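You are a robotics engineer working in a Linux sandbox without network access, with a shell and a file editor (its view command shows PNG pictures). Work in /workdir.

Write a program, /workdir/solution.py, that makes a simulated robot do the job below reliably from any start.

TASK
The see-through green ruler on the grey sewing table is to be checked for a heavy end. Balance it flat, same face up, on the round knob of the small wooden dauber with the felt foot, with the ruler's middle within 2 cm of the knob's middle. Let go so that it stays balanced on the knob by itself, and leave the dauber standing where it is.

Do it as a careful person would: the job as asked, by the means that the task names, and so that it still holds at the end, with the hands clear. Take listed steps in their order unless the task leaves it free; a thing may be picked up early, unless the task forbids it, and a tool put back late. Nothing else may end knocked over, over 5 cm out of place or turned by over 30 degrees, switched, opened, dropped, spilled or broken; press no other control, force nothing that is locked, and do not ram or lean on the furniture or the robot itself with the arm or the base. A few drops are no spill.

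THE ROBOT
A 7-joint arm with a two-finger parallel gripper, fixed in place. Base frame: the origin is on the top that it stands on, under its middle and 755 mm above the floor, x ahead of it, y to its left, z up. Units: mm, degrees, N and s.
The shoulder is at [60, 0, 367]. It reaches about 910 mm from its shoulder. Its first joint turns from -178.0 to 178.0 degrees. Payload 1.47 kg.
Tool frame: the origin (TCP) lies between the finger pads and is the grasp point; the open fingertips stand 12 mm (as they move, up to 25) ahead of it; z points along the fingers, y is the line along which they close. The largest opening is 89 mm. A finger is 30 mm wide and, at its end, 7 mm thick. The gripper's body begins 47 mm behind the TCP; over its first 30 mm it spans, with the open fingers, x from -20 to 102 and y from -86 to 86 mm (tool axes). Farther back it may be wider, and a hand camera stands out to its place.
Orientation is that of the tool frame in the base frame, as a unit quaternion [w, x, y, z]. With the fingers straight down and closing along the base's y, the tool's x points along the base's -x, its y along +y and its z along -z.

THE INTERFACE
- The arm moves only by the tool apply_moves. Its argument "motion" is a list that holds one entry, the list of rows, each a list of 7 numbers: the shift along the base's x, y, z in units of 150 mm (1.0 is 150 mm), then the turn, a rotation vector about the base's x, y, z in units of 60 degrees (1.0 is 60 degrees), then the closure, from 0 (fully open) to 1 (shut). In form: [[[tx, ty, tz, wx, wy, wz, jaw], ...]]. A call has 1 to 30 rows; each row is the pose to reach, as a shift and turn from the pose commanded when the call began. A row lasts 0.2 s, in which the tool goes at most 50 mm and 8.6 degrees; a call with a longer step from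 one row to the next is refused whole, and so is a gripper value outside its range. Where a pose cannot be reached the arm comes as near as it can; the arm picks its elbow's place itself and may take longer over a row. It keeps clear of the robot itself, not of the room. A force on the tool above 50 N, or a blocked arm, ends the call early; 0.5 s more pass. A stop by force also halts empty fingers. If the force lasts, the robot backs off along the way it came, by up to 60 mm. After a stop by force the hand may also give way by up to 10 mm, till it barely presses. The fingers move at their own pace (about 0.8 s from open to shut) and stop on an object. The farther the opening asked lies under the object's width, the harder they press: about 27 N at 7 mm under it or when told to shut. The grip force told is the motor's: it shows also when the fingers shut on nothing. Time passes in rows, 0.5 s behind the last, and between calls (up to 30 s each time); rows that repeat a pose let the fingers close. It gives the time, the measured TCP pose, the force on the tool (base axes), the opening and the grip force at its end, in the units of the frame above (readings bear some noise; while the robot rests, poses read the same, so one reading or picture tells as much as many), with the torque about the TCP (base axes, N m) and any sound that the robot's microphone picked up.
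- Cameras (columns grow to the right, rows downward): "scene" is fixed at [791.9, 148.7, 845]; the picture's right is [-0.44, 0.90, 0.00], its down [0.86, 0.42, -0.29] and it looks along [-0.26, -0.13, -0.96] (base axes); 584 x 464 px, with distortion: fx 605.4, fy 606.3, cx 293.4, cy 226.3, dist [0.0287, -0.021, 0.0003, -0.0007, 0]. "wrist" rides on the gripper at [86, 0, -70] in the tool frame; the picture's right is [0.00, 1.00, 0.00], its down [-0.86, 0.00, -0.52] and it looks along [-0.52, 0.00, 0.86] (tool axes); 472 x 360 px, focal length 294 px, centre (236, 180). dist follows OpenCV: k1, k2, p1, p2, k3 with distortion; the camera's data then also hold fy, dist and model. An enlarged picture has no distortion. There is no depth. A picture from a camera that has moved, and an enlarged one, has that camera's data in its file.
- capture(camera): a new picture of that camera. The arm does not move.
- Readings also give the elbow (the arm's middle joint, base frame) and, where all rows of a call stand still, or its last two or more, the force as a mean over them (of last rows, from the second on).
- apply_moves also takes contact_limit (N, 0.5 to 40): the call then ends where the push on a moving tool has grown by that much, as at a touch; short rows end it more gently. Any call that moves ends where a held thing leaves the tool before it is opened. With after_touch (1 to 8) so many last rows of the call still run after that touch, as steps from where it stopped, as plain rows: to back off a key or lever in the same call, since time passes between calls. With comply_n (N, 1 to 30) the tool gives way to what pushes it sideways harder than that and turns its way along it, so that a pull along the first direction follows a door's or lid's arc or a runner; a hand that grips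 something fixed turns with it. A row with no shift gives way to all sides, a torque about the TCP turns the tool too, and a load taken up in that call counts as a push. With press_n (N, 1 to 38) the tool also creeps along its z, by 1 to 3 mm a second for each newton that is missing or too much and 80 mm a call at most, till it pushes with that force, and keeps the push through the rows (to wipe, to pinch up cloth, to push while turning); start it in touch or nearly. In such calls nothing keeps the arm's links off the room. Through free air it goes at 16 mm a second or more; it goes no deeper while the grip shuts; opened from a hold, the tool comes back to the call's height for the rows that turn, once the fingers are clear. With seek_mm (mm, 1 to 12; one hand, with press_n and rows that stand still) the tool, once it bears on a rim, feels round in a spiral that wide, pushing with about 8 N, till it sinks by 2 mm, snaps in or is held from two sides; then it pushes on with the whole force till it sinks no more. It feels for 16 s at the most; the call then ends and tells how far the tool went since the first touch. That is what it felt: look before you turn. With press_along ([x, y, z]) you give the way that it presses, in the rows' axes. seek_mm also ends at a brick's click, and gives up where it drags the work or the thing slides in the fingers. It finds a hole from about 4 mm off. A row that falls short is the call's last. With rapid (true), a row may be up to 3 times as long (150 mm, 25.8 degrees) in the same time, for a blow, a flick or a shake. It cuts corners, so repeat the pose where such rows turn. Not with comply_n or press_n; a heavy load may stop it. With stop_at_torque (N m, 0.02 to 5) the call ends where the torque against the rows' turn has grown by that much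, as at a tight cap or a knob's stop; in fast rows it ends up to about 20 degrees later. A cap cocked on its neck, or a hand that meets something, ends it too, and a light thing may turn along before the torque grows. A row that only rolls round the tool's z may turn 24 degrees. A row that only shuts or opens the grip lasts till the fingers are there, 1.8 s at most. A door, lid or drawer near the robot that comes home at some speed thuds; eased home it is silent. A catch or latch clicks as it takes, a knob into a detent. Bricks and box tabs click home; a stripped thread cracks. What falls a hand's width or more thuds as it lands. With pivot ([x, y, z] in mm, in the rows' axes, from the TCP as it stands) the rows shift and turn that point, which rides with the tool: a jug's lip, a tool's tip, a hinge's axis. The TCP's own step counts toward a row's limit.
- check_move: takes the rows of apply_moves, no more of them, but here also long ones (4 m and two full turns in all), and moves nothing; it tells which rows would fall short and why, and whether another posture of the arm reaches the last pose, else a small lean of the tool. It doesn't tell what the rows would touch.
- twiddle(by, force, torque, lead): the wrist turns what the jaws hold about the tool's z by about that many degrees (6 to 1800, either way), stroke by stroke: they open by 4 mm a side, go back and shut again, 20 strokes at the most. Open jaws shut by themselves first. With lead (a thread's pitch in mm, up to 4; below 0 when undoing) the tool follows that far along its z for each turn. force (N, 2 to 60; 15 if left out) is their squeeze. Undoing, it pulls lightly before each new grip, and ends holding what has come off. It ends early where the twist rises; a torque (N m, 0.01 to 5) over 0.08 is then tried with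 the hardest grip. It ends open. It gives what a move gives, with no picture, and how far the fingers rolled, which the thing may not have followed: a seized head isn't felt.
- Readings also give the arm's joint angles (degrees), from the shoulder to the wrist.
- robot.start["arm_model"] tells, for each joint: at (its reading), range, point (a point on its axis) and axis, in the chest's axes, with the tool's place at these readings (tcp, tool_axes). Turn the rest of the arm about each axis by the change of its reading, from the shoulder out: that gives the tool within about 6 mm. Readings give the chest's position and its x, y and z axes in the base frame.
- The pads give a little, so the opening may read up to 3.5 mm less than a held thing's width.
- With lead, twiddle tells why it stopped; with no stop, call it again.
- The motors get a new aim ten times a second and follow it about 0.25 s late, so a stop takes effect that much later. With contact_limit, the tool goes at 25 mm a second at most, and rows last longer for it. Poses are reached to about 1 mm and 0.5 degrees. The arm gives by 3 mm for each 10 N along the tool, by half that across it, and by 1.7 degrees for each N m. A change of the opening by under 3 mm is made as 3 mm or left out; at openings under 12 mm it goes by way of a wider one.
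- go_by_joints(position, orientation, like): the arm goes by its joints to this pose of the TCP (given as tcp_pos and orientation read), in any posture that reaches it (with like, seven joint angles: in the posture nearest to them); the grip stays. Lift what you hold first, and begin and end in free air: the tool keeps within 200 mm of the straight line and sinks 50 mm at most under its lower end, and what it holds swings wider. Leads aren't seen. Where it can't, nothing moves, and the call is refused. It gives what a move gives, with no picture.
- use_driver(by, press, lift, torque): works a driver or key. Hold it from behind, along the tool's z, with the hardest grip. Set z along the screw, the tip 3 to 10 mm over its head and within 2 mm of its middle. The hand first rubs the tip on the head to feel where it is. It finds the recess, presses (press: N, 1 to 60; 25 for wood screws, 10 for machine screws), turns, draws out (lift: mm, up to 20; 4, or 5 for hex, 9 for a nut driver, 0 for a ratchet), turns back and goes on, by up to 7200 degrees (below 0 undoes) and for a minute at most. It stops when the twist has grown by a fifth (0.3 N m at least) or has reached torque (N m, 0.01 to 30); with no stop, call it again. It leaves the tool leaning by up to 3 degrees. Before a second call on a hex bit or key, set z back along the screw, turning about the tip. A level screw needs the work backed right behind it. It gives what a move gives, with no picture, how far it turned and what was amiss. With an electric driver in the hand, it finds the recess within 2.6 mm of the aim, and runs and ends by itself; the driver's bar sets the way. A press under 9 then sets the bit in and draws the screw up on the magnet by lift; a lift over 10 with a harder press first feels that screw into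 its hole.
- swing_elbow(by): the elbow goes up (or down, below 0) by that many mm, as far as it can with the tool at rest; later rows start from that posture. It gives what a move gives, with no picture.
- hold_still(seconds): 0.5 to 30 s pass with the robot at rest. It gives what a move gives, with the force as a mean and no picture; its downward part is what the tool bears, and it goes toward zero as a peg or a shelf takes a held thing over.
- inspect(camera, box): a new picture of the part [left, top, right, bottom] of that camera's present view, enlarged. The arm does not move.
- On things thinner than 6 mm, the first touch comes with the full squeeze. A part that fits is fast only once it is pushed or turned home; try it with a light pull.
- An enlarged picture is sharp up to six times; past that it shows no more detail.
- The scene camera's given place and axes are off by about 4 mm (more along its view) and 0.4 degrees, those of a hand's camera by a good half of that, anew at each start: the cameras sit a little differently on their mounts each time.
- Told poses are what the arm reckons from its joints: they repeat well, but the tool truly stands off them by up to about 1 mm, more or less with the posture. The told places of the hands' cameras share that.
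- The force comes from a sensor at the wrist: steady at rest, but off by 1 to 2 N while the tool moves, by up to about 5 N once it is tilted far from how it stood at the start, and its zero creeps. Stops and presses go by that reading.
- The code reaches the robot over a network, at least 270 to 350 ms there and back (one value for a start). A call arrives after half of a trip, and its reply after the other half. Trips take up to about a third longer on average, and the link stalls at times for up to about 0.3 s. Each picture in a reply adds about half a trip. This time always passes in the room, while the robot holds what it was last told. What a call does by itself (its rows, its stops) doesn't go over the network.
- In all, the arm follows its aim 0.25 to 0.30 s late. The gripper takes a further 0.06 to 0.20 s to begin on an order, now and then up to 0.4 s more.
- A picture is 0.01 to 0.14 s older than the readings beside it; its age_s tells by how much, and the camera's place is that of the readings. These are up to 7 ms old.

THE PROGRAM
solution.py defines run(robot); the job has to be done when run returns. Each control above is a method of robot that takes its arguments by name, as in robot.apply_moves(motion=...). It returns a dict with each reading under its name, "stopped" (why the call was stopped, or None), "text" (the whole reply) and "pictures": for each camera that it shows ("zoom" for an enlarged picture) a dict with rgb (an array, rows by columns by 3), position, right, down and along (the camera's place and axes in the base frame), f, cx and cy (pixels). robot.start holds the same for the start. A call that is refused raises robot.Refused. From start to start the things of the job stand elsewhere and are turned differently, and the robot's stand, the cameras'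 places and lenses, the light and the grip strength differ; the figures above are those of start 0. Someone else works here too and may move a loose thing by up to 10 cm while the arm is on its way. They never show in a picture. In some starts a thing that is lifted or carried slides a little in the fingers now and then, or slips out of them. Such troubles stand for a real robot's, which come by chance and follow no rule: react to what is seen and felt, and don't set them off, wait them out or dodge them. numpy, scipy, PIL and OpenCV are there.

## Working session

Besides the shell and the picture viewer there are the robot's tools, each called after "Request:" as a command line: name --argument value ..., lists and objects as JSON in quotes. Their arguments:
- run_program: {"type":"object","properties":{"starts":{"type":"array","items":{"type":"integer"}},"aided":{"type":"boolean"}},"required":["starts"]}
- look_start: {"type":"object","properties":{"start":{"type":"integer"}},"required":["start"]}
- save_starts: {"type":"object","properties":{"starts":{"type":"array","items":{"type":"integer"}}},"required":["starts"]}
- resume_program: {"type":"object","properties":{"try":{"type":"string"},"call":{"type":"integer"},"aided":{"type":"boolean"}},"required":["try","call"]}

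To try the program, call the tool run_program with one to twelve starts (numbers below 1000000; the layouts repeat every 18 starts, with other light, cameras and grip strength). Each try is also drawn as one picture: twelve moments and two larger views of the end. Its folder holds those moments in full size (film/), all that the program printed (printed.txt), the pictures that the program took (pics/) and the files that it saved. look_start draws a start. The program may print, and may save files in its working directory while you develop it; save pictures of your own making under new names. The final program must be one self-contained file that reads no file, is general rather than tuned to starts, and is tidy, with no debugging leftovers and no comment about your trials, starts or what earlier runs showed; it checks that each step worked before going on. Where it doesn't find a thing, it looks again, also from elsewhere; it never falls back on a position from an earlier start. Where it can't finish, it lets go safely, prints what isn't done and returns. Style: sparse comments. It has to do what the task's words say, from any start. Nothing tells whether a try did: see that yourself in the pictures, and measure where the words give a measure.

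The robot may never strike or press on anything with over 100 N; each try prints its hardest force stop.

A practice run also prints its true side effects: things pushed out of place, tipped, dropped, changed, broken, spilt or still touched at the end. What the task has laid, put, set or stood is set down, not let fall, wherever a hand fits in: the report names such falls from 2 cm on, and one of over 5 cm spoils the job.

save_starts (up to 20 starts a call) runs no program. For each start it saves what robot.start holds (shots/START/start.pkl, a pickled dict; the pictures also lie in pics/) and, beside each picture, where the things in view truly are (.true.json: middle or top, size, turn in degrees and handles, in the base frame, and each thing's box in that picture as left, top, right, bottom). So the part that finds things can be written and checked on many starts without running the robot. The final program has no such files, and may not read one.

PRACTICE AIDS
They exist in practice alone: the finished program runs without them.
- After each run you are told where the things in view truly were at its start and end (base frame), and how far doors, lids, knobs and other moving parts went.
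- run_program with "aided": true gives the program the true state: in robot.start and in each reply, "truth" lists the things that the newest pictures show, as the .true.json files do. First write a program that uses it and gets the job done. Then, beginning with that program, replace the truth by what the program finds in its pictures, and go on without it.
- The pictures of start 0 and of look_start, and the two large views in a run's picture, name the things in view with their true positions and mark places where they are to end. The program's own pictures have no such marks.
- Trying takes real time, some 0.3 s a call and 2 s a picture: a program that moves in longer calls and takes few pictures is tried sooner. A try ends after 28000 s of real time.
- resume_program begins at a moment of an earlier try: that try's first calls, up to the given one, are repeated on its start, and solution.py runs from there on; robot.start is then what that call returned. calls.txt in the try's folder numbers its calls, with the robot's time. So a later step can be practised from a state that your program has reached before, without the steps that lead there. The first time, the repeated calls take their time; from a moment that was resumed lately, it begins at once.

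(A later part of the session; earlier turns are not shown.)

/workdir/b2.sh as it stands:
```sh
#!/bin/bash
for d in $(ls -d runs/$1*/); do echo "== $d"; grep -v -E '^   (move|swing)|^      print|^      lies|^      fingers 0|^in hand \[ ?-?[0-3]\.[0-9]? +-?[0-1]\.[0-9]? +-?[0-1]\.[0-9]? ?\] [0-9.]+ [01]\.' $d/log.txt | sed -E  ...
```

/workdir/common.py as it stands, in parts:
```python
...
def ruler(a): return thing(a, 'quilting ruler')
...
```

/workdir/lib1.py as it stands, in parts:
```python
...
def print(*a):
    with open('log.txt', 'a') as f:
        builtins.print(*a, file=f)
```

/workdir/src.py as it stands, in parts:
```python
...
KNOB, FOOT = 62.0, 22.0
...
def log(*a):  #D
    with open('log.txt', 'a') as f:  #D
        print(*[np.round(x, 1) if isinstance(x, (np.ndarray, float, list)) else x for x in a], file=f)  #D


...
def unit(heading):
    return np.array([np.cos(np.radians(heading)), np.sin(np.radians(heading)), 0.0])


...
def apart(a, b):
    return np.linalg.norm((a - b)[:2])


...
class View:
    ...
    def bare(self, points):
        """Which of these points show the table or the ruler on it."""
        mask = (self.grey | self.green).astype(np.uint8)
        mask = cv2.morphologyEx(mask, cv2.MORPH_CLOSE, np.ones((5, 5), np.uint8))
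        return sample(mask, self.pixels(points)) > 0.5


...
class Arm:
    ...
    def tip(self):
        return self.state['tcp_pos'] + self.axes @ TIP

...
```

```bash
cd /workdir; ./b2.sh 024 | grep -v -E '^survey|^set True'
```

```text
== runs/024_start109/
[716.6 -82.3 -33.5] 82.4 1.3 | SLIDE to [652.4 -82.3 -33.5] 90.0 skew -18.0 27.0
[650.9 -83.2 -33.5] 90.3 0.6 GRIP PLACE [728.9 251.8 -35.2] 92.6 50.0
== runs/024_start113/
[687.3 -91.1 -35.6] 82.0 0.3 | SLIDE to [700.1 -26. -35.6] 90.0 skew -18.0 27.0
[700.8 -26.4 -35.7] 89.5 0.4 GRIP in hand [-4.2 -0.6 -1. ] 89.7 0.2 [15 15] [10 0] 1.0
TROUBLE the ruler left the fingers
[703.1 83.1 -35.8] 91.4 0.2 GRIP in hand [-4.2 0.6 -0.7] 91.2 0.1 [15 15] [10 0] 1.0
TROUBLE the ruler left the fingers
[696. 114.3 -35.6] 89.3 0.4 |  fingers 2
 GRIP TROUBLE the ruler left the fingers
[695.5 115.5 -35.6] 89.2 0.4 |  fingers 2
 GRIP in hand [-4.1 1.5 -0.5] 89.3 0.5 [15 15] [10 0] 1.0
TROUBLE the ruler left the fingers
[695. 202.7 -35.6] 90.8 0.3 GRIP in hand [-4. 0.9 -0.1] 90.7 0.1 [15 15] [10 0] 1.0
in hand [-4.2 1.6 -0.5] 77.9 0.4 [14 15] [10 0] 1.0
PLACE [775.1 251.5 -37.7] 85.1 50.0
TROUBLE the ruler left the fingers
[718.6 268.2 -36.2] 55.4 0.8 | survey [773.8 247.9 -37.7] 0.9 [775.8 250.4 -37.7] 90.4 edge 661 90.0 room=82)
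[718.5 268.1 -36.3] 55.5 0.1 |  fingers 22
SLIDE to [697.8 217.9 -35.7] 78.0 skew 0.0 9.0
[699.9 218.6 -35.7] 74.9 0.5 GRIP in hand [-4.1 1.7 -0.5] 77.7 0.2 [14 15] [10 0] 1.0
PLACE [775.8 250.4 -37.7] 89.8 50.0
TROUBLE the ruler left the fingers
[733.1 271. -36.5] 59.5 0.5 | survey [774.8 247.3 -37.7] 0.9 [774.3 251.8 -37.7] 91.4 edge 662 90.0 room=82)
[737.7 274.3 -35.6] 59.5 0.3 | SLIDE to [698.8 217.3 -35.7] 78.0 skew 0.0 9.0
[694.9 212.1 -35.8] 77.0 0.6 GRIP in hand [-4.1 1.2 -1.5] 78.3 0.2 [14 15] [10 0] 1.0
PLACE [774.3 251.8 -37.1] 84.0 50.0
TROUBLE the ruler left the fingers
[694.9 235. -36.2] 74.0 0.8 | survey [773.9 248.2 -37.1] 0.8 [775.9 251.7 -37.1] 89.7 edge 661 90.0 room=82)
[695. 234.6 -35.8] 74.0 0.7 GRIP in hand [-2.3 3.2 1.2] 73.7 0.3 [14 15] [10 0] 1.0
PLACE [775.9 251.7 -37.5] 84.7 50.0
in hand [-2.8 4. -0.7] 49.7 0.3 [15 15] [10 0] 1.0
in hand [-2.4 4. -0.5] 49.7 0.3 [15 15] [10 0] 1.0
== runs/024_start124/
[726.8 -45.7 -35.4] 82.1 0.8 GRIP TROUBLE the ruler left the fingers
[730.8 -44.5 -35. ] 81.5 0.3 GRIP TROUBLE the ruler left the fingers
[716.6 -43.8 -35.4] 86.5 0.4 GRIP TROUBLE the ruler left the fingers
[706.6 -9.8 -35.3] 89.5 0.3 GRIP PLACE [782.8 246.5 -37.4] 94.2 50.0
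== runs/024_start130/
[736.6 -35.6 -36. ] 82.0 0.3 | SLIDE to [703.9 -20.2 -36. ] 90.0 skew 0.0 9.0
TROUBLE the ruler has moved
[ 739.5 -113.6 -36.4] 82.3 1.2 | SLIDE to [703.9 -20.2 -36. ] 90.0 skew -18.0 27.0
[697.6 -18.4 -36.1] 89.9 0.4 GRIP PLACE [782.4 252.8 -38.1] 95.9 50.0
== runs/024_start131/
[692. -90.6 -37.3] 82.1 2.2 | SLIDE to [706.2 -24.1 -37.3] 90.0 skew -18.0 27.0
TROUBLE the ruler has moved
[ 763.5 -147.6 -36.9] 83.1 1.0 | SLIDE to [706.2 -24.1 -37.3] 90.0 skew -18.0 27.0
[706.7 -23.5 -36.9] 90.1 0.4 GRIP PLACE [781.2 249.9 -38.7] 93.9 50.0
== runs/024_start133/
[ 764.3 -176.3 -34. ] 82.1 0.5 | SLIDE to [703. -23.8 -34. ] 90.0 skew -18.0 27.0
[701.7 -26.9 -33.4] 90.5 0.3 GRIP PLACE [780. 250.2 -35.4] 93.9 50.0
== runs/024_start139/
[ 730.5 -124. -32.7] 82.2 1.1 | SLIDE to [702.8 -25.3 -32.7] 90.0 skew -18.0 27.0
[702.4 -27.7 -32.2] 90.0 0.5 GRIP PLACE [779.8 249.7 -34.1] 94.4 50.0
== runs/024_start141/
[711.3 -94. -35.5] 82.4 1.3 | SLIDE to [652.5 -91.8 -35.5] 90.0 skew -18.0 27.0
[653.1 -92.6 -35.2] 90.0 0.2 GRIP TROUBLE the ruler left the fingers
[653.9 -19. -35.2] 90.0 0.3 GRIP TROUBLE the ruler has moved
[653.8 73.3 -35.3] 90.0 0.4 |  fingers 7
SLIDE to [652.5 168.2 -35.4] 78.0 skew -0.0 9.0
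[652.1 167.4 -35.2] 78.8 0.5 GRIP PLACE [730. 199.7 -37.2] 92.6 50.0
== runs/024_start142/
[728.2 -41.2 -31.6] 82.1 0.5 GRIP PLACE [781. 251.2 -33.4] 93.5 50.0
== runs/024_start4/
[731.4 -35.8 -35.8] 81.8 0.6 GRIP sight none
TROUBLE the ruler has moved
[ 770.6 -126.3 -36.1] 80.0 1.0 | SLIDE to [702.8 -25.1 -35.8] 90.0 skew -18.0 27.0
[701.7 -25.3 -35.8] 90.6 0.5 GRIP TROUBLE the ruler left the fingers
[707.2 181.4 -35.7] 91.2 0.6 |  fingers 12
SLIDE to [702.8 219.9 -35.4] 78.0 skew 0.0 9.0
[703.4 219.4 -36.1] 79.5 0.9 GRIP PLACE [779.3 250.9 -37.6] 92.2 50.0
```

```bash
cd /workdir && cat build.py && wc -l src.py && sed -n 1,330p src.py
```

```text
import sys,re
src=open(sys.argv[2] if len(sys.argv)>2 else 'src.py').read()
if len(sys.argv)>1 and sys.argv[1]=='final':
    src=''.join(l for l in src.splitlines(True) if not l.rstrip().endswith('#D'))
open('solution.py','w').write(src)
compile(src,'solution.py','exec')
784 src.py
"""Balance the green ruler on the knob of the wooden dauber. Units: mm, degrees, N."""
from collections import namedtuple

import cv2
import numpy as np
from scipy.ndimage import map_coordinates
from scipy.optimize import least_squares
from scipy.spatial.transform import Rotation
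from scipy.stats import theilslopes

LENGTH, WIDTH, THICK = 200.0, 50.0, 4.0
KNOB, FOOT = 62.0, 22.0
DAUBER = [(11, 22), (20, 22), (21, 8.5), (36, 8.5), (50, 15), (56, 14), (62, 9.5)]  # height, radius

TIP = np.array([-15.0, 0.0, 23.0])  # lowest corner of the leaning fingers, tool frame
LEAN = 25.0
OPENING, OPEN, NEAR, GRIP = 89.0, 0.0, 0.27, 0.56
HOVER, CARRY, GAP = 115.0, 15.0, 6.0
ELBOW = np.array([300.0, 200.0, 500.0])  # to the left, away from the quilting frame's handles
UP = np.array([0.0, 0.0, 1.0])
def log(*a):  #D
    with open('log.txt', 'a') as f:  #D
        print(*[np.round(x, 1) if isinstance(x, (np.ndarray, float, list)) else x for x in a], file=f)  #D


class Trouble(Exception):
    """A step did not work and may be tried again."""


class Stuck(Exception):
    """The job cannot be finished."""


def unit(heading):
    return np.array([np.cos(np.radians(heading)), np.sin(np.radians(heading)), 0.0])


def turn(order, *angles):
    return Rotation.from_euler(order, np.squeeze(angles), degrees=True).as_matrix()


def tool(heading, lean=LEAN):
    """Tool axes with the camera's side towards the heading and the fingers leaning that way."""
    return turn('ZY', heading + 180, lean + 180)


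def heading_of(tool_axes):
    return np.degrees(np.arctan2(tool_axes[0, 1], -tool_axes[1, 1]))


def apart(a, b):
    return np.linalg.norm((a - b)[:2])


def at_height(point, z):
    return np.array([point[0], point[1], z])


class Ruler(namedtuple('Ruler', 'centre axes')):
    """The ruler's pose; x runs along it and z is its upper normal."""

    @property
    def heading(self):
        return (np.degrees(np.arctan2(self.axes[1, 0], self.axes[0, 0])) + 45) % 180 - 45

    @property
    def tilt(self):
        return np.degrees(np.arccos(min(1.0, self.axes[2, 2])))

    def gap_to(self, point):
        local = (point - self.centre) @ turn('z', self.heading)
        return np.linalg.norm(np.maximum(abs(local[:2]) - (LENGTH / 2, WIDTH / 2), 0))


class Lane(namedtuple('Lane', 'edge heading room')):
    """The free strip of table along its near edge."""

    def inset(self, points):
        return (points - self.edge) @ unit(self.heading - 90)

    def station(self, point):
        return (point - self.edge) @ unit(self.heading)

    def point(self, station):
        inset = np.clip(self.room - WIDTH / 2 - 21, 35, 55)
        return self.edge + station * unit(self.heading) + inset * unit(self.heading - 90)


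class View:
    """A picture with its camera and its white-balanced colour maps."""

    def __init__(self, picture):
        self.eye = np.array(picture['position'], float)
        self.axes = np.array([picture[k] for k in ('right', 'down', 'along')], float)
        self.lens = np.array([[picture['f'], 0, picture['cx'] - 0.5],
                              [0, picture.get('fy', picture['f']), picture['cy'] - 0.5],
                              [0, 0, 1]])
        self.dist = np.array(picture.get('dist', np.zeros(5)), float)
        rgb = cv2.GaussianBlur(np.asarray(picture['rgb'], np.float32), (0, 0), 0.8) + 4
        self.light = rgb.mean(axis=2)
        red, yellow = np.log(rgb[..., 0] / rgb[..., 1]), np.log(rgb[..., 1] / rgb[..., 2])
        pale = (abs(red) < 0.18) & (abs(yellow) < 0.14) & (self.light > 70) & (self.light < 235)
        count, bins, _ = np.histogram2d(red[pale], yellow[pale], 40, [[-0.2, 0.2]] * 2)
        i, j = np.unravel_index(cv2.GaussianBlur(count, (0, 0), 1.5).argmax(), count.shape)
        self.red, self.yellow = red - bins[i] - 0.005, yellow - bins[j] - 0.005
        self.tint = rgb[..., 1] * (1 - np.exp(-self.yellow))
        lit = self.light > 45
        self.green = lit & (self.yellow > 0.3) & (self.red < 0.05)
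        self.wood = lit & (abs(self.yellow - 0.35) < 0.12) & (abs(self.red - 0.25) < 0.12)
        self.grey = (abs(self.yellow) < 0.09) & (abs(self.red) < 0.08)
        self.grey &= self.light > 0.5 * np.median(self.light[pale] if pale.any() else 255)

    def pixels(self, points):
        local = (np.reshape(points, (-1, 3)) - self.eye) @ self.axes.T
        local = np.clip(local / np.maximum(local[:, 2:], 1.0), -1.5, 1.5)
        local[:, 2] = 1
        uv = cv2.projectPoints(local, np.zeros(3), np.zeros(3), self.lens, self.dist)[0]
        return uv.reshape(np.shape(points)[:-1] + (2,))

    def rays(self, uv):
        flat = cv2.undistortPoints(np.array(uv, float).reshape(-1, 1, 2), self.lens, self.dist)
        return np.c_[flat[:, 0], np.ones(len(flat))] @ self.axes

    def on_level(self, uv, z):
        rays = self.rays(uv)
        return self.eye + rays * (z - self.eye[2]) / np.minimum(rays[:, 2:], -0.05)

    def bare(self, points):
        """Which of these points show the table or the ruler on it."""
        mask = (self.grey | self.green).astype(np.uint8)
        mask = cv2.morphologyEx(mask, cv2.MORPH_CLOSE, np.ones((5, 5), np.uint8))
        return sample(mask, self.pixels(points)) > 0.5


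def sample(image, uv):
    return map_coordinates(image, [uv[..., 1], uv[..., 0]], output=float, order=1, cval=np.nan)


def blobs(mask, least):
    mask = cv2.morphologyEx(mask.astype(np.uint8), cv2.MORPH_OPEN, np.ones((3, 3), np.uint8))
    mask = cv2.morphologyEx(mask, cv2.MORPH_CLOSE, np.ones((5, 5), np.uint8))
    found = cv2.findContours(mask, cv2.RETR_EXTERNAL, cv2.CHAIN_APPROX_NONE)[0]
    found = sorted(found, key=cv2.contourArea, reverse=True)
    return [c[:, 0] for c in found if cv2.contourArea(c) > least]


def ruler_outline():
    """Points and outward normals: 20 on each long side, then 10 on each end."""
    along, across = np.linspace(-95, 95, 20), np.linspace(-20, 20, 10)
    sides = [(x, s * WIDTH / 2, 0, 0, s, 0) for s in (1, -1) for x in along]
    ends = [(s * LENGTH / 2, y, 0, s, 0, 0) for s in (1, -1) for y in across]
    return np.hsplit(np.array(sides + ends), 2)


def face_pixels(view, ruler):
    x, y = np.mgrid[-94:95, -21:22]
    return view.pixels(ruler.centre + np.dstack([x, y, np.full(x.shape, THICK / 2)]) @ ruler.axes.T)


def green_edges(view, uv, outward, span):
    """Where the green ends along each probe; gives the pixels and which probes found one."""
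    probes = uv[:, None] + np.arange(-span, span, 0.5)[:, None] * outward[:, None]
    yellow, tint, light = (sample(m, probes) for m in (view.yellow, view.tint, view.light))
    glare = (yellow > 0.1) & (light > 150)
    border = ((yellow > 0.3) | glare)[:, :-6] & (light[:, 6:] > 50)
    border &= yellow[:, :-6] - yellow[:, 6:] > 0.06
    drop = np.where(border, tint[:, :-6] - tint[:, 6:], 0)
    found = drop.max(axis=1) > 12
    drop = drop[found]
    weight = np.maximum(drop - 0.7 * drop.max(axis=1, keepdims=True), 0)
    weight *= abs(np.arange(drop.shape[1]) - drop.argmax(axis=1)[:, None]) < 5
    weight /= weight.sum(axis=1, keepdims=True)
    return (probes[found, 3:-3] * weight[..., None]).sum(axis=1), found


def fit_ruler(view, guess):
    """Pull the ruler's outline onto the colour edges; gives the pose and which points fit."""
    points, normals = ruler_outline()
    pixel = np.linalg.norm(guess.centre - view.eye) / view.lens[0, 0]
    level = np.where(pixel < np.array([1.1, 0.6]), 0.3, 4.0)  # from afar, pitch and roll hardly show

    def pose(x):
        return Ruler(guess.centre + x[:3], turn('ZYX', guess.heading + x[3], x[4], x[5]))

    def misfit(x, rays, use):
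        ruler = pose(x)
        eye, local = (view.eye - ruler.centre) @ ruler.axes, rays @ ruler.axes
        slope = local / local[:, 2:]
        off = ((eye - eye[2] * slope - points[use]) * normals[use]).sum(axis=1)
        off -= THICK / 2 * abs((slope * normals[use]).sum(axis=1))
        return np.r_[off / pixel, 0.02 * x[:3], level * x[4:]]

    x = np.zeros(6)
    for span in (max(14 / pixel, 8), 8, 5):
        centre, axes = pose(x)
        uv = view.pixels(centre + points @ axes.T)
        outward = view.pixels(centre + (points + normals) @ axes.T) - uv
        outward /= np.linalg.norm(outward, axis=1, keepdims=True) + 1e-9
        edges, use = green_edges(view, uv, outward, span)
        if use.sum() < 15:
            return guess, np.zeros_like(use)
        fit = least_squares(misfit, x, args=(view.rays(edges), use), loss='soft_l1', f_scale=0.7)
        x = fit.x
    use[use] = abs(fit.fun[:len(edges)]) < 2.0
    return pose(x), use


def ruler_guesses(view):
    level = view.eye[2] - 300
    for blob in blobs(view.green, 400)[:2]:
        flat = view.on_level(blob, level)[:, :2].astype(np.float32)
        middle, (long, wide), angle = cv2.minAreaRect(flat)
        if long < wide:
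            long, wide, angle = wide, long, angle + 90
        for scale in (WIDTH / wide, min(1.2 * WIDTH / wide, LENGTH / long)):
            centre = view.eye + (np.r_[middle, level] - view.eye) * scale
            hidden = (LENGTH - long * scale) / 2
            for shift in (0,) if abs(hidden) < 8 else (-hidden, hidden):
                yield Ruler(centre + shift * unit(angle), turn('z', angle))


def find_ruler(view, expected=None):
    """The ruler's pose, if both long sides and at least one end are seen."""
    best, best_score = None, 0
    for guess in ([expected] if expected else []) + list(ruler_guesses(view)):
        ruler, fits = fit_ruler(view, guess)
        sides, ends = fits[:40].reshape(2, -1).sum(axis=1), fits[40:].reshape(2, -1).sum(axis=1)
        face = face_pixels(view, ruler)
        lit = sample(view.light, face) > 50
        if sides.min() < 6 or ends.max() < 5 or not lit.any():
            continue
        filled = (sample(view.tint, face)[lit] > 15).mean()
        if filled > 0.85 and fits.sum() * filled ** 4 > best_score:
            best, best_score = ruler, fits.sum() * filled ** 4
            find_ruler.info = (sides, ends, round(float(filled), 2))  #D
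    return best


def lies_at(view, ruler):
    """Whether the green in the picture agrees with this pose, even if no end is in view."""
    x, y = np.mgrid[-130:131:2, -50:51:2]
    uv = view.pixels(ruler.centre + np.dstack([x, y, 0 * x]) @ ruler.axes.T)
    margin = np.maximum(abs(x) - LENGTH / 2, abs(y) - WIDTH / 2)
    face = (margin < -6) & (sample(view.light, uv) > 50)
    missing = face & (sample(view.tint, uv) < 15)
    extra = (margin > 6) & (sample(view.green.astype(np.uint8), uv) > 0.5)
    log('      lies_at', missing.sum(), extra.sum(), face.sum())  #D
    return missing.sum() + extra.sum() < 0.12 * face.sum()


def shows_print(view, ruler):
    light = np.nan_to_num(sample(view.light, face_pixels(view, ruler))).astype(np.float32)
    ground = cv2.morphologyEx(light, cv2.MORPH_CLOSE, np.ones((9, 9), np.uint8))
    seen = cv2.erode((ground > 50).astype(np.uint8), np.ones((5, 5), np.uint8)) > 0
    log('      print', np.percentile(1 - light[seen] / ground[seen], 97) * 1000)  #D
    return (light[seen] < 0.915 * ground[seen]).sum() > 0.03 * seen.sum()


def dauber_overlap(view, foot):
    """How well the wood colour fills the silhouette of a dauber that stands here, 0 to 1."""
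    ring = np.array([unit(a) for a in range(0, 360, 12)])
    rings = [view.pixels(foot + height * UP + radius * ring) for height, radius in DAUBER]
    shape = np.zeros(view.light.shape, np.uint8)
    for pair in zip(rings, rings[1:]):
        hull = cv2.convexHull(np.round(np.vstack(pair) * 16).astype(np.int32))
        cv2.fillConvexPoly(shape, hull, 1, shift=4)
    inside, near = shape > 0, cv2.dilate(shape, np.ones((9, 9), np.uint8)) > 0
    union = ((inside & ~view.green & (view.light > 45)) | (near & view.wood)).sum()
    return (inside & view.wood).sum() / max(union, 0.6 * inside.sum(), 1)


def fit_dauber(view, foot):
    """Slide the dauber's silhouette onto the wood colour; gives its foot and the overlap."""
    score = dauber_overlap(view, foot)
    for step in (8, 4, 2, 1, 0.5):
        for _ in range(6):
            places = [foot + step * unit(a) for a in (0, 90, 180, 270)]
            scores = [dauber_overlap(view, place) for place in places]
            if max(scores) <= score:
                break
            foot, score = places[np.argmax(scores)], max(scores)
    return foot, score


def find_dauber(view, table):
    """The middle of the dauber's foot: wood of its shape that stands upright on bare table."""
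    best, best_score = None, 0.68
    for blob in blobs(view.wood, 150)[:12]:
        flat = view.on_level(blob, table + KNOB / 2)[:, :2].astype(np.float32)
        middle, size, _ = cv2.minAreaRect(flat)
        foot = np.r_[middle, table]
        around = view.bare([foot + r * unit(a) for a in range(0, 360, 10) for r in (40, 55)])
        if min(size) < 25 or max(size) > 110 or around.mean() < 0.35:
            continue
        foot, score = fit_dauber(view, foot)
        if score > best_score:
            best, best_score = foot, score
            find_dauber.info = round(float(score), 2)  #D
    return best


def find_lane(view, dauber):
    """The table's near edge beside the dauber, and how much of the table is free along it."""
    y, x = np.mgrid[-240:80:2, -260:20:2]
    bare = view.bare(dauber + np.dstack([x, y, 0 * x])).astype(np.uint8)
    bare = cv2.morphologyEx(bare, cv2.MORPH_OPEN, np.ones((9, 9), np.uint8))
    rows = bare.any(axis=1) & (bare[:, 0] == 0)
    if rows.sum() < 40:
        return None
    along, across = y[rows, 0], x[0, bare[rows].argmax(axis=1)]
    slope, offset = theilslopes(across, along, method='joint')[:2]
    if np.median(abs(across - offset - slope * along)) > 4:
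        return None
    lane = Lane(dauber + (offset, 0, 0), 90 - np.degrees(np.arctan(slope)), 0)
    for room in range(20, 110, 2):
        line = np.outer(np.arange(-200, 60, 2), unit(lane.heading)) + room * unit(lane.heading - 90)
        if (~view.bare(lane.edge + line)).sum() > 5:
            break
    return lane._replace(room=room)


class Arm:
    """Moves the fingers' tip corner, and keeps the newest readings."""

    def __init__(self, robot):
        self.robot, self.state = robot, robot.start
        self.jaw, self.grip_width = OPEN, None
        self.model = robot.start['arm_model']
        self.chest = np.array(robot.start['chest position'], float)
```

```bash
cd /workdir && sed -n 330,900p src.py
```

```text
    @property
    def axes(self):
        return Rotation.from_quat(np.roll(self.state['orientation'], -1)).as_matrix()

    @property
    def tip(self):
        return self.state['tcp_pos'] + self.axes @ TIP

    @property
    def holding(self):
        return self.grip_width is not None and abs(self.state['gripper_width'] - self.grip_width) < 1.5

    def forward(self, angles):
        spin, shift, joints = np.eye(3), self.chest, []
        for angle, at, point, axis in zip(angles, *(self.model[k] for k in ('at', 'point', 'axis'))):
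            joints.append(spin @ point + shift)
            spin = spin @ cv2.Rodrigues(np.radians(angle - at) * np.array(axis, float))[0]
            shift = joints[-1] - spin @ point
        return spin @ self.model['tcp'] + shift, spin @ np.transpose(self.model['tool_axes']), joints

    def posture(self, tip, axes):
        """Joint angles with the elbow to the left, and the mm to spare in reach and at the elbow."""
        def misfit(angles):
            tcp, spin, joints = self.forward(angles)
            twist = Rotation.from_matrix(spin @ axes.T).as_rotvec()
            return np.r_[tcp + axes @ TIP - tip, 300 * twist, 0.02 * (joints[3] - ELBOW)]

        low, high = np.transpose(self.model['range'])
        first = np.clip([25, 75, -50, 70, 70, 55, -45 - heading_of(axes)], low + 6, high - 6)
        fit = least_squares(misfit, first, bounds=(low + 5, high - 5), ftol=1e-5)
        joints = self.forward(fit.x)[2]
        reach = 633 - np.linalg.norm(joints[4] - joints[1]) - 5 * np.linalg.norm(fit.fun[:6])
        return fit.x, min(reach, (joints[3][1] - 25) / 2)

    def spare(self, tip, axes):
        return self.posture(tip, axes)[1]

    def swing(self, tip, axes):
        """Go by the joints, so that the elbow ends on the left."""
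        angles = self.posture(tip, axes)[0]
        quat = np.roll(Rotation.from_matrix(axes).as_quat(), 1)
        self.state = self.robot.go_by_joints(position=(tip - axes @ TIP).tolist(),
                                             orientation=quat.tolist(), like=angles.tolist())
        self.note('swing', tip)  #D
        if np.linalg.norm(self.tip - tip) > 10:
            raise Trouble('the arm did not get where it was sent')

    def follow(self, poses, **options):
        """Pass through these poses, a row each; tells whether the move ran to its end."""
        for first in range(0, len(poses), 30):
            rows = []
            for tip, axes in poses[first:first + 30]:
                shift = tip - axes @ TIP - self.state['tcp_pos']
                spin = Rotation.from_matrix(axes @ self.axes.T).as_rotvec(degrees=True)
                rows.append(np.r_[shift / 150, spin / 60, self.jaw].tolist())
            self.state = self.robot.apply_moves(motion=[rows], **options)
            self.note('move', tip)  #D
            if self.state['stopped']:
                return False
        return True

    def move(self, tip=None, axes=None, jaw=None, step=35.0, rest=0, **options):
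        """Go in a straight line; tells whether the move ran to its end."""
        self.jaw = self.jaw if jaw is None else jaw
        if self.jaw < GRIP:
            self.grip_width = None
        shift = np.zeros(3) if tip is None else tip - self.tip
        spin = np.zeros(3) if axes is None else Rotation.from_matrix(axes @ self.axes.T).as_rotvec()
        count = int(max(np.linalg.norm(shift), 300 * np.linalg.norm(spin)) / step) + 1
        shares = np.minimum(np.arange(1, count + rest + 1) / count, 1)
        return self.follow([(self.tip + s * shift, cv2.Rodrigues(s * spin)[0] @ self.axes)
                            for s in shares], **options)

    def reach(self, tip, axes=None, **options):
        if not self.move(tip, axes, **options) or np.linalg.norm(self.tip - tip) > 8:
            raise Trouble('the hand met something on its way')

    def feel_down(self, lowest, limit=2.0):
        """Sink until something is touched; tells whether anything was."""
        return not self.move(at_height(self.tip, lowest), step=1.0, contact_limit=limit)

    def close(self):
        self.move(jaw=GRIP, rest=3)
        width = self.state['gripper_width']
        self.grip_width = width if abs(width - WIDTH) < 4 else None

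    def look(self, camera='wrist'):
        return View(self.robot.capture(camera=camera)['pictures'][camera])
    def note(self, tag, tip):  #D
        s = self.state  #D
        log('  ', tag, s['t'], tip, 'err', self.tip - tip, 'F', s['wrist_force'], 'w', s['gripper_width'], 'el', np.round(s['elbow']), 'q', np.round(s['joint angles']), str(s['stopped'])[:50] if s['stopped'] else '', s.get('sound') or '')  #D


class Job:
    def __init__(self, robot):
        self.robot, self.arm = robot, Arm(robot)
        self.table = None  # the table's height as the wrist camera sees it
        self.touched = None  # and as the fingers felt it
        self.dauber = self.lane = self.view = None
        self.printed = None  # whether the print lay up at the start
        self.blocked = False  # whether the last grip failed
        self.surveyed = False  # whether the dauber's place is known

    def run(self):
        ruler = self.get_bearings()
        for _ in range(60):
            try:
                ruler = ruler or self.glance()
                if self.on_knob(ruler):
                    return self.finish(ruler)
                if not self.lane or (not self.surveyed and ruler.tilt < 4):
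                    self.survey()
                self.advance(self.inspect(ruler))
            except (Trouble, self.robot.Refused) as trouble:
                log('TROUBLE', str(trouble)[:200])  #D
            ruler = None
            self.let_go()
        raise Stuck('it would not stay in the fingers or on the knob')

    def advance(self, ruler):
        if self.blocked or not self.can_grip(ruler) or not self.fingers_fit(ruler):
            self.slide(ruler, self.grip_place(ruler))
        elif shows_print(self.view, ruler) != self.printed:
            self.turn_over(ruler)
        else:
            self.grip(ruler)
            self.place(self.carry(self.beside_dauber()))

    def get_bearings(self):
        """Place the ruler, the table and the dauber roughly, from the scene camera."""
        scene = View(self.robot.start['pictures']['scene'])
        self.leave_start()
        ruler = find_ruler(scene) or self.search()
        self.table = ruler.centre[2] - THICK / 2
        self.dauber = find_dauber(scene, self.table)
        return ruler

    def survey(self):
        """Find the dauber and the lane that leads to it, then measure the dauber from above."""
        arm = self.arm
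        offsets = [] if self.dauber is None else [(80, 100, 0), (110, 60, 0)]
        for spot in [self.dauber - offset for offset in offsets] + [(620, 200), (620, 0)]:
            arm.swing(at_height(spot, self.table + 200), tool(80))
            view = arm.look()
            dauber = find_dauber(view, self.table)
            lane = None if dauber is None else find_lane(view, dauber)
            if not lane:
                continue
            self.dauber, self.lane = dauber, lane
            heading = self.heading_at_knob()
            arm.swing(dauber - 52 * unit(heading) + HOVER * UP, tool(heading))
            self.dauber, overlap = fit_dauber(arm.look(), dauber)
            log('survey', dauber, find_dauber.info, self.dauber, overlap * 100, self.lane)  #D
            self.surveyed = overlap > 0.7
            if self.surveyed:
                return
        raise Stuck('the dauber was not found standing')

    def leave_start(self):
        """Rise above the quilting frame's handles and come out over the table on the left."""
        arm = self.arm
        x, y, _ = arm.tip
        for way in ((x + 15, y), (max(x + 15, 575), y), (575, max(y, 100))):
            if np.linalg.norm(at_height(way, 357) - arm.tip) > 5:
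                arm.move(at_height(way, 357))

    def sight(self, view, expected=None):
        ruler = find_ruler(view, expected)
        log('sight', *((ruler.centre, ruler.heading, ruler.tilt, *find_ruler.info) if ruler else ['none']))  #D
        if ruler and (self.table is None or -30 < ruler.centre[2] - self.table < 100):
            return ruler
        return None

    def search(self):
        """Look for the ruler from high along the table, with both cameras."""
        for y in (100, 280, -60, -200):
            self.arm.swing(np.array([640.0, y, 250]), tool(0))
            ruler = self.sight(self.arm.look()) or self.sight(self.arm.look('scene'))
            if ruler:
                return ruler
        raise Stuck('it is not to be seen on the table')

    def glance(self):
        return self.sight(self.arm.look()) or self.search()

    def inspect(self, ruler):
        """Look at the ruler from straight above, following it if it is not where it was."""
        arm = self.arm
        for _ in range(5):
            tip, axes = (self.grip_pose if self.can_grip(ruler) else self.slide_pose)(ruler)[:2]
            arm.swing(tip + HOVER * UP, axes)
            self.view = arm.look()
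            seen = self.sight(self.view, ruler)
            if seen and apart(seen.centre, ruler.centre) < 30:
                if self.printed is None:
                    self.printed = shows_print(self.view, seen)
                    self.table = seen.centre[2] - THICK / 2
                return seen
            ruler = seen or self.search()
        raise Trouble('the ruler cannot be seen clearly')

    def on_knob(self, ruler):
        return ruler.centre[2] > self.table + KNOB - 10 and ruler.tilt < 4

    def lying(self, centre, heading):
        return Ruler(at_height(centre, self.table + THICK / 2), turn('z', heading))

    def in_lane(self, station):
        return self.lying(self.lane.point(station), self.lane.heading)

    def beside_dauber(self, skew=12):
        """The place in the lane from which the ruler, turned inwards, points past the dauber."""
        return self.lying(self.lane.point(1.5 * skew - 48), self.lane.heading - skew)

    def first_station(self):
        """The lane's start: as far to the right as the ruler can be gripped with ease."""
        for station in range(-350, -200, 15):
            if self.arm.spare(*self.grip_pose(self.in_lane(station))) > 12:
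                return station
        return -200

    def grip_place(self, ruler):
        station = self.lane.station(ruler.centre)
        if station > -130:
            return self.beside_dauber(max(self.lane.heading - ruler.heading - 25, 12))
        return self.in_lane(np.clip(station, self.first_station(), -200))

    def grip_pose(self, ruler, lead=0.0):
        return ruler.centre + lead * unit(ruler.heading), tool(ruler.heading)

    def can_grip(self, ruler):
        ahead, aside, _ = (self.dauber - ruler.centre) @ turn('z', ruler.heading)
        clear = np.hypot(ahead, aside) > 110 or (ahead > 15 and aside < -57)
        entry = self.in_lane(self.lane.station(ruler.centre))
        return (clear and ruler.tilt < 4 and abs(ruler.heading - self.lane.heading) < 45
                and self.arm.spare(*self.grip_pose(ruler)) > 0
                and self.arm.spare(*self.grip_pose(entry)) > -5)

    def fingers_fit(self, ruler):
        """Whether the table is bare under both open fingers, which thicken upwards."""
        flanks = [(x - z / 2, side * y, z - THICK / 2) for x in range(0, 33, 4) for side in (1, -1)
                  for y, z in ((34, 0), (42, 0), (48, 13), (53, 26))]
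        spots = ruler.centre + np.array(flanks) @ turn('z', ruler.heading).T
        taken = ~self.view.bare(spots) & (self.lane.inset(self.view.on_level(
            self.view.pixels(spots), self.table)) > 8)
        log('      fingers', taken.sum())  #D
        return taken.sum() < 3

    def slide_pose(self, ruler):
        """Both fingertips on the ruler's face, as far apart along it as the arm's reach allows."""
        along = ruler.axes[:, 0] * np.sign(ruler.axes[:, 0] @ unit(ruler.heading))
        lead, skews = (50, [-18]) if ruler.centre[1] < -60 else (0, [0, 18, 40, 65])
        if ruler.tilt > 4:
            lead = -50 * np.sign(along[2])
        tip = ruler.centre + lead * along + 4 * unit(ruler.heading + 90) + THICK / 2 * UP
        for skew in skews:
            for lean, least in ((LEAN, 0), (LEAN + 12, -14)):
                axes = tool(ruler.heading - 90 + skew, lean)
                if self.arm.spare(tip, axes) > least:
                    spread = min(44, 86 - abs(lead), 14 / (abs(unit(skew)[1]) + 1e-6))
                    return tip, axes, 1 - (2 * spread - 7) / OPENING
        raise Stuck('it lies out of reach')

    def come_down(self, tip, axes, jaw=NEAR):
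        """Bring the fingers just over the ruler, and take a last look at it."""
        arm = self.arm
        if np.linalg.norm(arm.axes - axes) > 0.3 or apart(arm.tip, tip) > 40:
            arm.swing(tip + HOVER * UP, axes)
        arm.reach(tip + 50 * UP, axes, jaw=jaw)
        self.blocked = True
        arm.reach(tip + 12 * UP, axes, step=5, contact_limit=3)
        self.blocked = False
        return arm.look()

    def slide(self, ruler, place):
        """Draw the ruler over the table to this place, under light pressure."""
        arm = self.arm
        shift, spin = place.centre - ruler.centre, place.heading - ruler.heading
        gaps = [self.lying(ruler.centre + s * shift, ruler.heading + s * spin).gap_to(self.dauber)
                for s in np.linspace(0, 1, 20)]
        if min(gaps) < min(FOOT, gaps[0]) - 8:
            raise Stuck('it lies behind the dauber')
        tip, axes, jaw = self.slide_pose(ruler)
        log('SLIDE to', place.centre, place.heading, 'skew', heading_of(axes) - ruler.heading + 90, jaw * 100)  #D
        if not lies_at(self.come_down(tip, axes, jaw), ruler):
            raise Trouble('the ruler has moved')
        if not arm.feel_down(tip[2] - 18):
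            raise Trouble('the ruler was not felt')
        end = place.centre + turn('z', spin) @ (tip - ruler.centre)
        arm.move(at_height(end, arm.tip[2]), turn('z', spin) @ axes,
                 step=12, rest=1, press_n=8, press_along=[0, 0, -1])

    def grip(self, ruler, lead=0.0):
        """Pinch the ruler across its width, with the fingertips just clear of the table."""
        arm = self.arm
        log('GRIP')  #D
        seen = self.sight(self.come_down(*self.grip_pose(ruler, lead)), ruler)
        if not seen or apart(seen.centre, ruler.centre) > 8 or abs(seen.heading - ruler.heading) > 5:
            raise Trouble('the ruler has moved')
        self.table = seen.centre[2] - THICK / 2
        tip, axes = self.grip_pose(seen, lead)
        arm.reach(at_height(tip, arm.tip[2]), axes, step=10)
        if arm.feel_down(self.table - 12) and arm.tip[2] < self.table + 6:
            arm.move(arm.tip + 2.2 * UP, rest=1)
            arm.close()
        self.blocked = not arm.holding
        if self.blocked:
            raise Trouble('the fingers did not get hold of the ruler')
        self.touched = arm.tip[2]

    def bring(self, tip, axes, step=20.0):
        self.check_hold(self.arm.move(tip, axes, step=step))

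    def check_hold(self, arrived):
        if not (arrived and self.arm.holding):
            raise Trouble('the ruler left the fingers')

    def in_hand(self):
        """See how the ruler sits in the fingers."""
        arm = self.arm
        self.view = arm.look()
        centre = arm.tip + (self.table + THICK / 2 - self.touched) * UP
        ruler = find_ruler(self.view, Ruler(centre, turn('z', heading_of(arm.axes))))
        log('in hand', *((ruler.centre - centre, ruler.heading, ruler.tilt, *find_ruler.info) if ruler else ['none']))  #D
        if not ruler or np.linalg.norm(ruler.centre - centre) > 12 or ruler.tilt > 8:
            raise Trouble('the ruler sits badly in the fingers')
        return ruler

    def carry(self, goal):
        """Take the ruler to the goal by way of the lane, low over the table."""
        arm, lane = self.arm, self.lane
        height = self.touched + (CARRY if lane.room > WIDTH + 22 else KNOB + 20)
        self.bring(at_height(arm.tip, height), arm.axes)
        self.in_hand()
        start, end = lane.station(arm.tip), lane.station(goal.centre)
        by_way_of = [self.in_lane(start), self.in_lane(end)] if abs(end - start) > 30 else []
        for place in by_way_of + [goal]:
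            self.bring(at_height(place.centre, height), tool(place.heading))
        return self.in_hand()

    def level_over(self, ruler, centre, heading):
        """The tool's pose that has the held ruler level with its middle at this point."""
        arm = self.arm
        spin = (turn('z', heading - heading_of(arm.axes))
                @ Rotation.align_vectors([UP], [ruler.axes[:, 2]])[0].as_matrix())
        tip = centre + spin @ (arm.tip - ruler.centre)
        return at_height(tip, max(tip[2], self.touched + KNOB + GAP - 2)), spin @ arm.axes

    def heading_at_knob(self):
        for heading in self.lane.heading - np.arange(40, 71, 6):
            if self.arm.spare(at_height(self.dauber, self.table + KNOB + GAP), tool(heading)) > -2:
                return heading
        raise Stuck('the dauber is out of reach')

    def climb(self, tip, axes):
        """Curve up round the dauber, away from the table's edge, and come over it sideways."""
        arm = self.arm
        first, last = heading_of(arm.axes), heading_of(axes)
        start, end = (arm.tip - tip) @ turn('z', first), np.array([0, 58, 0])
        poses = []
        for share in np.linspace(0, 1, 9)[1:]:
            heading = first + share * (last - first)
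            poses.append((tip + turn('z', heading) @ (start + share * (end - start)),
                          turn('z', heading - last) @ axes))
        poses += [(tip + aside * unit(last + 90), axes) for aside in np.linspace(end[1], 0, 4)]
        if HOOK: poses = HOOK(self, poses, tip, axes, last)  #D
        self.check_hold(arm.follow(poses))

    def place(self, ruler):
        """Set the held ruler down on the knob and open the fingers."""
        arm = self.arm
        self.surveyed = False  # a mishap from here on may shift the dauber
        dauber, heading = at_height(self.dauber, self.table), self.heading_at_knob()
        log('PLACE', dauber, dauber_overlap(self.view, dauber) * 100, heading)  #D
        if dauber_overlap(self.view, dauber) < 0.75:
            raise Trouble('the dauber is not where it was')
        over = dauber + (KNOB + GAP + THICK / 2) * UP
        self.climb(*self.level_over(ruler, over, heading))
        ruler = self.in_hand()
        if apart(ruler.centre, over) > 2 or ruler.tilt > 2:
            self.bring(*self.level_over(ruler, over, heading), step=5)
        for _ in range(3):
            felt = arm.feel_down(self.touched + KNOB - 4, 1.5)
            ruler = self.in_hand()
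            if ruler.centre[2] < over[2] - GAP + 2.5:
                break
        log('set', felt, ruler.centre - over + GAP * UP, arm.tip[2] - self.touched)  #D
        if not felt or apart(ruler.centre, over) > 6:
            raise Trouble('the ruler does not rest on the knob')
        arm.move(jaw=NEAR, rest=4)
        arm.move(jaw=OPEN, rest=2)

    def turn_over(self, ruler):
        """Stand the ruler up by one end in the open part of the lane, and lay it down the other way."""
        arm, lane = self.arm, self.lane
        hold = LENGTH / 2 - 12
        spot = self.in_lane(self.first_station() + hold - 15)
        if apart(ruler.centre, spot.centre) > 20 or abs(ruler.heading - spot.heading) > 5:
            self.grip(ruler)
            return self.carry(spot)
        self.grip(ruler, -hold)
        log('TURN OVER')  #D
        start, ahead, span = arm.tip, unit(lane.heading), hold + LENGTH / 2
        poses = []
        for angle in np.arange(4, 177, 4):
            rise, run = span * np.sin(np.radians(angle)), -span * np.cos(np.radians(angle))
            # Up to the vertical the hand turns with the ruler; past it, the ruler pivots in the pads.
            lean = np.interp(angle, [0, 108, 172], [LEAN, LEAN - 108, 5])
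            lift = np.interp(angle, [0, 20, 96, 112], [0, 5, 5, 0])
            shift = max(run, 0) - 60 * min(angle / 90, 1)
            poses.append((start + shift * ahead + (rise + lift) * UP, tool(lane.heading, lean)))
        if HOOK2: return HOOK2(self, poses)  #D
        if arm.follow(poses):
            arm.move(jaw=NEAR, rest=3)

    def finish(self, ruler):
        self.robot.hold_still(seconds=2)
        view = self.arm.look()
        still = self.sight(view, ruler)
        if not still or not self.on_knob(still) or apart(still.centre, ruler.centre) > 10:
            raise Trouble('the ruler did not stay on the knob')
        off = apart(still.centre, self.dauber)
        if off > 20 or shows_print(view, still) != self.printed:
            raise Stuck('it lies on the knob, but off its middle or on its other face')
        print(f'Done: the ruler balances on the knob, {off:.0f} mm off its middle.')

    def let_go(self):
        """Set down whatever is held, on the table beside the dauber, and lift the open hand."""
        arm = self.arm
        if arm.holding and apart(arm.tip, self.dauber) < 65 and arm.tip[2] > self.touched + KNOB - 8:
            place, height = self.beside_dauber(), self.touched + KNOB + GAP
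            arm.move(at_height(arm.tip, height))
            arm.move(at_height(self.dauber + 54 * unit(heading_of(arm.axes) + 90), height), step=20)
            if arm.holding:
                arm.move(at_height(place.centre, height), tool(place.heading), step=20)
        if arm.holding:
            arm.move(at_height(arm.tip, self.touched + 1), step=5, contact_limit=4)
            arm.move(jaw=NEAR, rest=3)
        if self.table is not None and arm.tip[2] < self.table + KNOB + HOVER - 20:
            height = self.table + HOVER + (KNOB if arm.tip[2] > self.table + 40 else 0)
            if not arm.move(at_height(arm.tip, height), step=25):
                arm.move(at_height(arm.tip, height), step=25)
        if arm.jaw > OPEN:
            arm.move(jaw=OPEN)


def run(robot):
    job = Job(robot)
    try:
        job.run()
    except (Stuck, Trouble, robot.Refused) as reason:
        job.let_go()
        print(f'Not done: the ruler is not balanced on the dauber as asked; {reason}.')
HOOK = HOOK2 = None  #D
```

```bash
cd /workdir && cp src.py src_v4.py && python3 build.py final && awk 'length>100{print FILENAME": "FNR": "length": "$0}' solution.py; grep -n "log(\|HOOK\|\.info\|note(\|open(" solution.py; python3 -m pyflakes solution.py 2>&1 | head; python3 -m pycodestyle --max-line-length=100 solution.py 2>&1 | head; wc -l solution.py; grep -n "#" solution.py
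```

```text
98:        red, yellow = np.log(rgb[..., 0] / rgb[..., 1]), np.log(rgb[..., 1] / rgb[..., 2])
python3.13: No module named pyflakes
python3.13: No module named pycodestyle
759 solution.py
13:DAUBER = [(11, 22), (20, 22), (21, 8.5), (36, 8.5), (50, 15), (56, 14), (62, 9.5)]  # height, radius
15:TIP = np.array([-15.0, 0.0, 23.0])  # lowest corner of the leaning fingers, tool frame
19:ELBOW = np.array([300.0, 200.0, 500.0])  # to the left, away from the quilting frame's handles
177:    level = np.where(pixel < np.array([1.1, 0.6]), 0.3, 4.0)  # from afar, pitch and roll hardly show
415:        self.table = None  # the table's height as the wrist camera sees it
416:        self.touched = None  # and as the fingers felt it
418:        self.printed = None  # whether the print lay up at the start
419:        self.blocked = False  # whether the last grip failed
420:        self.surveyed = False  # whether the dauber's place is known
682:        self.surveyed = False  # a mishap from here on may shift the dauber
714:            # Up to the vertical the hand turns with the ruler; past it, the ruler pivots in the pads.Traceback (most recent call last):
  File "/workdir/build.py", line 6, in <module>
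    compile(src,'solution.py','exec')
    ~~~~~~~^^^^^^^^^^^^^^^^^^^^^^^^^^
  File "solution.py", line 433
    ruler = None
    ^^^^^
IndentationError: expected an indented block after 'except' statement on line 432
```

```bash
cd /workdir && python3 - <<'EOF'
s=open('src.py').read()
def rep(a,b):
    global s
    assert s.count(a)==1,(a,s.count(a))
    s=s.replace(a,b)
rep("""                log('TROUBLE', str(trouble)[:200])  #D
""","""                log('TROUBLE', str(trouble)[:200])  #D
                print(f'Trying again: {trouble}.')
""")
rep("""DAUBER = [(11, 22), (20, 22), (21, 8.5), (36, 8.5), (50, 15), (56, 14), (62, 9.5)]  # height, radius
""","""DAUBER = [(11, 22), (20, 22), (21, 8.5), (36, 8.5), (50, 15), (56, 14), (62, 9.5)]  # z, radius
""")
rep("""    level = np.where(pixel < np.array([1.1, 0.6]), 0.3, 4.0)  # from afar, pitch and roll hardly show
""","""    level = np.where(pixel < np.array([1.1, 0.6]), 0.3, 4.0)  # from afar, a tilt hardly shows
""")
rep("""            # Up to the vertical the hand turns with the ruler; past it, the ruler pivots in the pads.
""","""            # The hand turns with the ruler up to the vertical; then the ruler pivots in the pads.
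""")
rep('''"""Stand the ruler up by one end in the open part of the lane, and lay it down the other way."""''',
    '''"""Stand the ruler up by one end where the lane is open, and lay it down the other way."""''')
rep('''"""Joint angles with the elbow to the left, and the mm to spare in reach and at the elbow."""''',
    '''"""Joint angles with the elbow on the left, and the mm to spare in reach and elbow room."""''')
rep("""        return self.grip_width is not None and abs(self.state['gripper_width'] - self.grip_width) < 1.5
""","""        width = self.state['gripper_width']
        return self.grip_width is not None and abs(width - self.grip_width) < 1.5
""")
rep("""        for angle, at, point, axis in zip(angles, *(self.model[k] for k in ('at', 'point', 'axis'))):
""","""        model = self.model
        for angle, at, point, axis in zip(angles, model['at'], model['point'], model['axis']):
""")
rep("""        return spin @ self.model['tcp'] + shift, spin @ np.transpose(self.model['tool_axes']), joints
""","""        return spin @ model['tcp'] + shift, spin @ np.transpose(model['tool_axes']), joints
""")
rep("""        if not seen or apart(seen.centre, ruler.centre) > 8 or abs(seen.heading - ruler.heading) > 5:
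""","""        if (not seen or apart(seen.centre, ruler.centre) > 8
                or abs(seen.heading - ruler.heading) > 5):
""")
rep("""    for room in range(20, 110, 2):
        line = np.outer(np.arange(-200, 60, 2), unit(lane.heading)) + room * unit(lane.heading - 90)
        if (~view.bare(lane.edge + line)).sum() > 5:
""","""    line = lane.edge + np.outer(np.arange(-200, 60, 2), unit(lane.heading))
    for room in range(20, 110, 2):
        if (~view.bare(line + room * unit(lane.heading - 90))).sum() > 5:
""")
open('src.py','w').write(s)
EOF
python3 build.py final; awk 'length>100{print FILENAME": "FNR": "length": "$0}' solution.py; grep -n " log(\|HOOK\|\.info\|note(\|open(" solution.py; grep -n " $" solution.py | head; wc -l solution.py; tail -c 300 solution.py; python3 - <<'EOF'
import ast,re
src=open('/workdir/solution.py').read()
t=ast.parse(src)
names=[n.name for n in ast.walk(t) if isinstance(n,(ast.FunctionDef,ast.ClassDef))]
for n in ast.walk(t):
    if isinstance(n,ast.Name) and isinstance(n.ctx,ast.Store): names.append(n.id)
for n in sorted(set(names)):
    if len(re.findall(r'\b'+n+r'\b',src))<2: print('unused',n)
EOF
```

```text
solution.py: 740: 101:         if arm.holding and apart(arm.tip, self.dauber) < 65 and arm.tip[2] > self.touched + KNOB - 8:
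763 solution.py
t), step=25)
        if arm.jaw > OPEN:
            arm.move(jaw=OPEN)


def run(robot):
    job = Job(robot)
    try:
        job.run()
    except (Stuck, Trouble, robot.Refused) as reason:
        job.let_go()
        print(f'Not done: the ruler is not balanced on the dauber as asked; {reason}.')
```

```bash
cd /workdir && python3 - <<'EOF'
s=open('src.py').read()
a="""        if arm.holding and apart(arm.tip, self.dauber) < 65 and arm.tip[2] > self.touched + KNOB - 8:
"""
b="""        if (arm.holding and apart(arm.tip, self.dauber) < 65
                and arm.tip[2] > self.touched + KNOB - 8):
"""
assert s.count(a)==1
open('src.py','w').write(s.replace(a,b))
EOF
python3 build.py final; awk 'length>100{print FILENAME": "FNR": "length": "$0}' solution.py; sed -n 14,30p solution.py; sed -n 405,445p solution.py
```

```text
TIP = np.array([-15.0, 0.0, 23.0])  # lowest corner of the leaning fingers, tool frame
LEAN = 25.0
OPENING, OPEN, NEAR, GRIP = 89.0, 0.0, 0.27, 0.56
HOVER, CARRY, GAP = 115.0, 15.0, 6.0
ELBOW = np.array([300.0, 200.0, 500.0])  # to the left, away from the quilting frame's handles
UP = np.array([0.0, 0.0, 1.0])


class Trouble(Exception):
    """A step did not work and may be tried again."""


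class Stuck(Exception):
    """The job cannot be finished."""


    def close(self):
        self.move(jaw=GRIP, rest=3)
        width = self.state['gripper_width']
        self.grip_width = width if abs(width - WIDTH) < 4 else None

    def look(self, camera='wrist'):
        return View(self.robot.capture(camera=camera)['pictures'][camera])


class Job:
    def __init__(self, robot):
        self.robot, self.arm = robot, Arm(robot)
        self.table = None  # the table's height as the wrist camera sees it
        self.touched = None  # and as the fingers felt it
        self.dauber = self.lane = self.view = None
        self.printed = None  # whether the print lay up at the start
        self.blocked = False  # whether the last grip failed
        self.surveyed = False  # whether the dauber's place is known

    def run(self):
        ruler = self.get_bearings()
        for _ in range(60):
            try:
                ruler = ruler or self.glance()
                if self.on_knob(ruler):
                    return self.finish(ruler)
                if not self.lane or (not self.surveyed and ruler.tilt < 4):
                    self.survey()
                self.advance(self.inspect(ruler))
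            except (Trouble, self.robot.Refused) as trouble:
                print(f'Trying again: {trouble}.')
            ruler = None
            self.let_go()
        raise Stuck('it would not stay in the fingers or on the knob')

    def advance(self, ruler):
        if self.blocked or not self.can_grip(ruler) or not self.fingers_fit(ruler):
            self.slide(ruler, self.grip_place(ruler))
        elif shows_print(self.view, ruler) != self.printed:
            self.turn_over(ruler)
        else:
```

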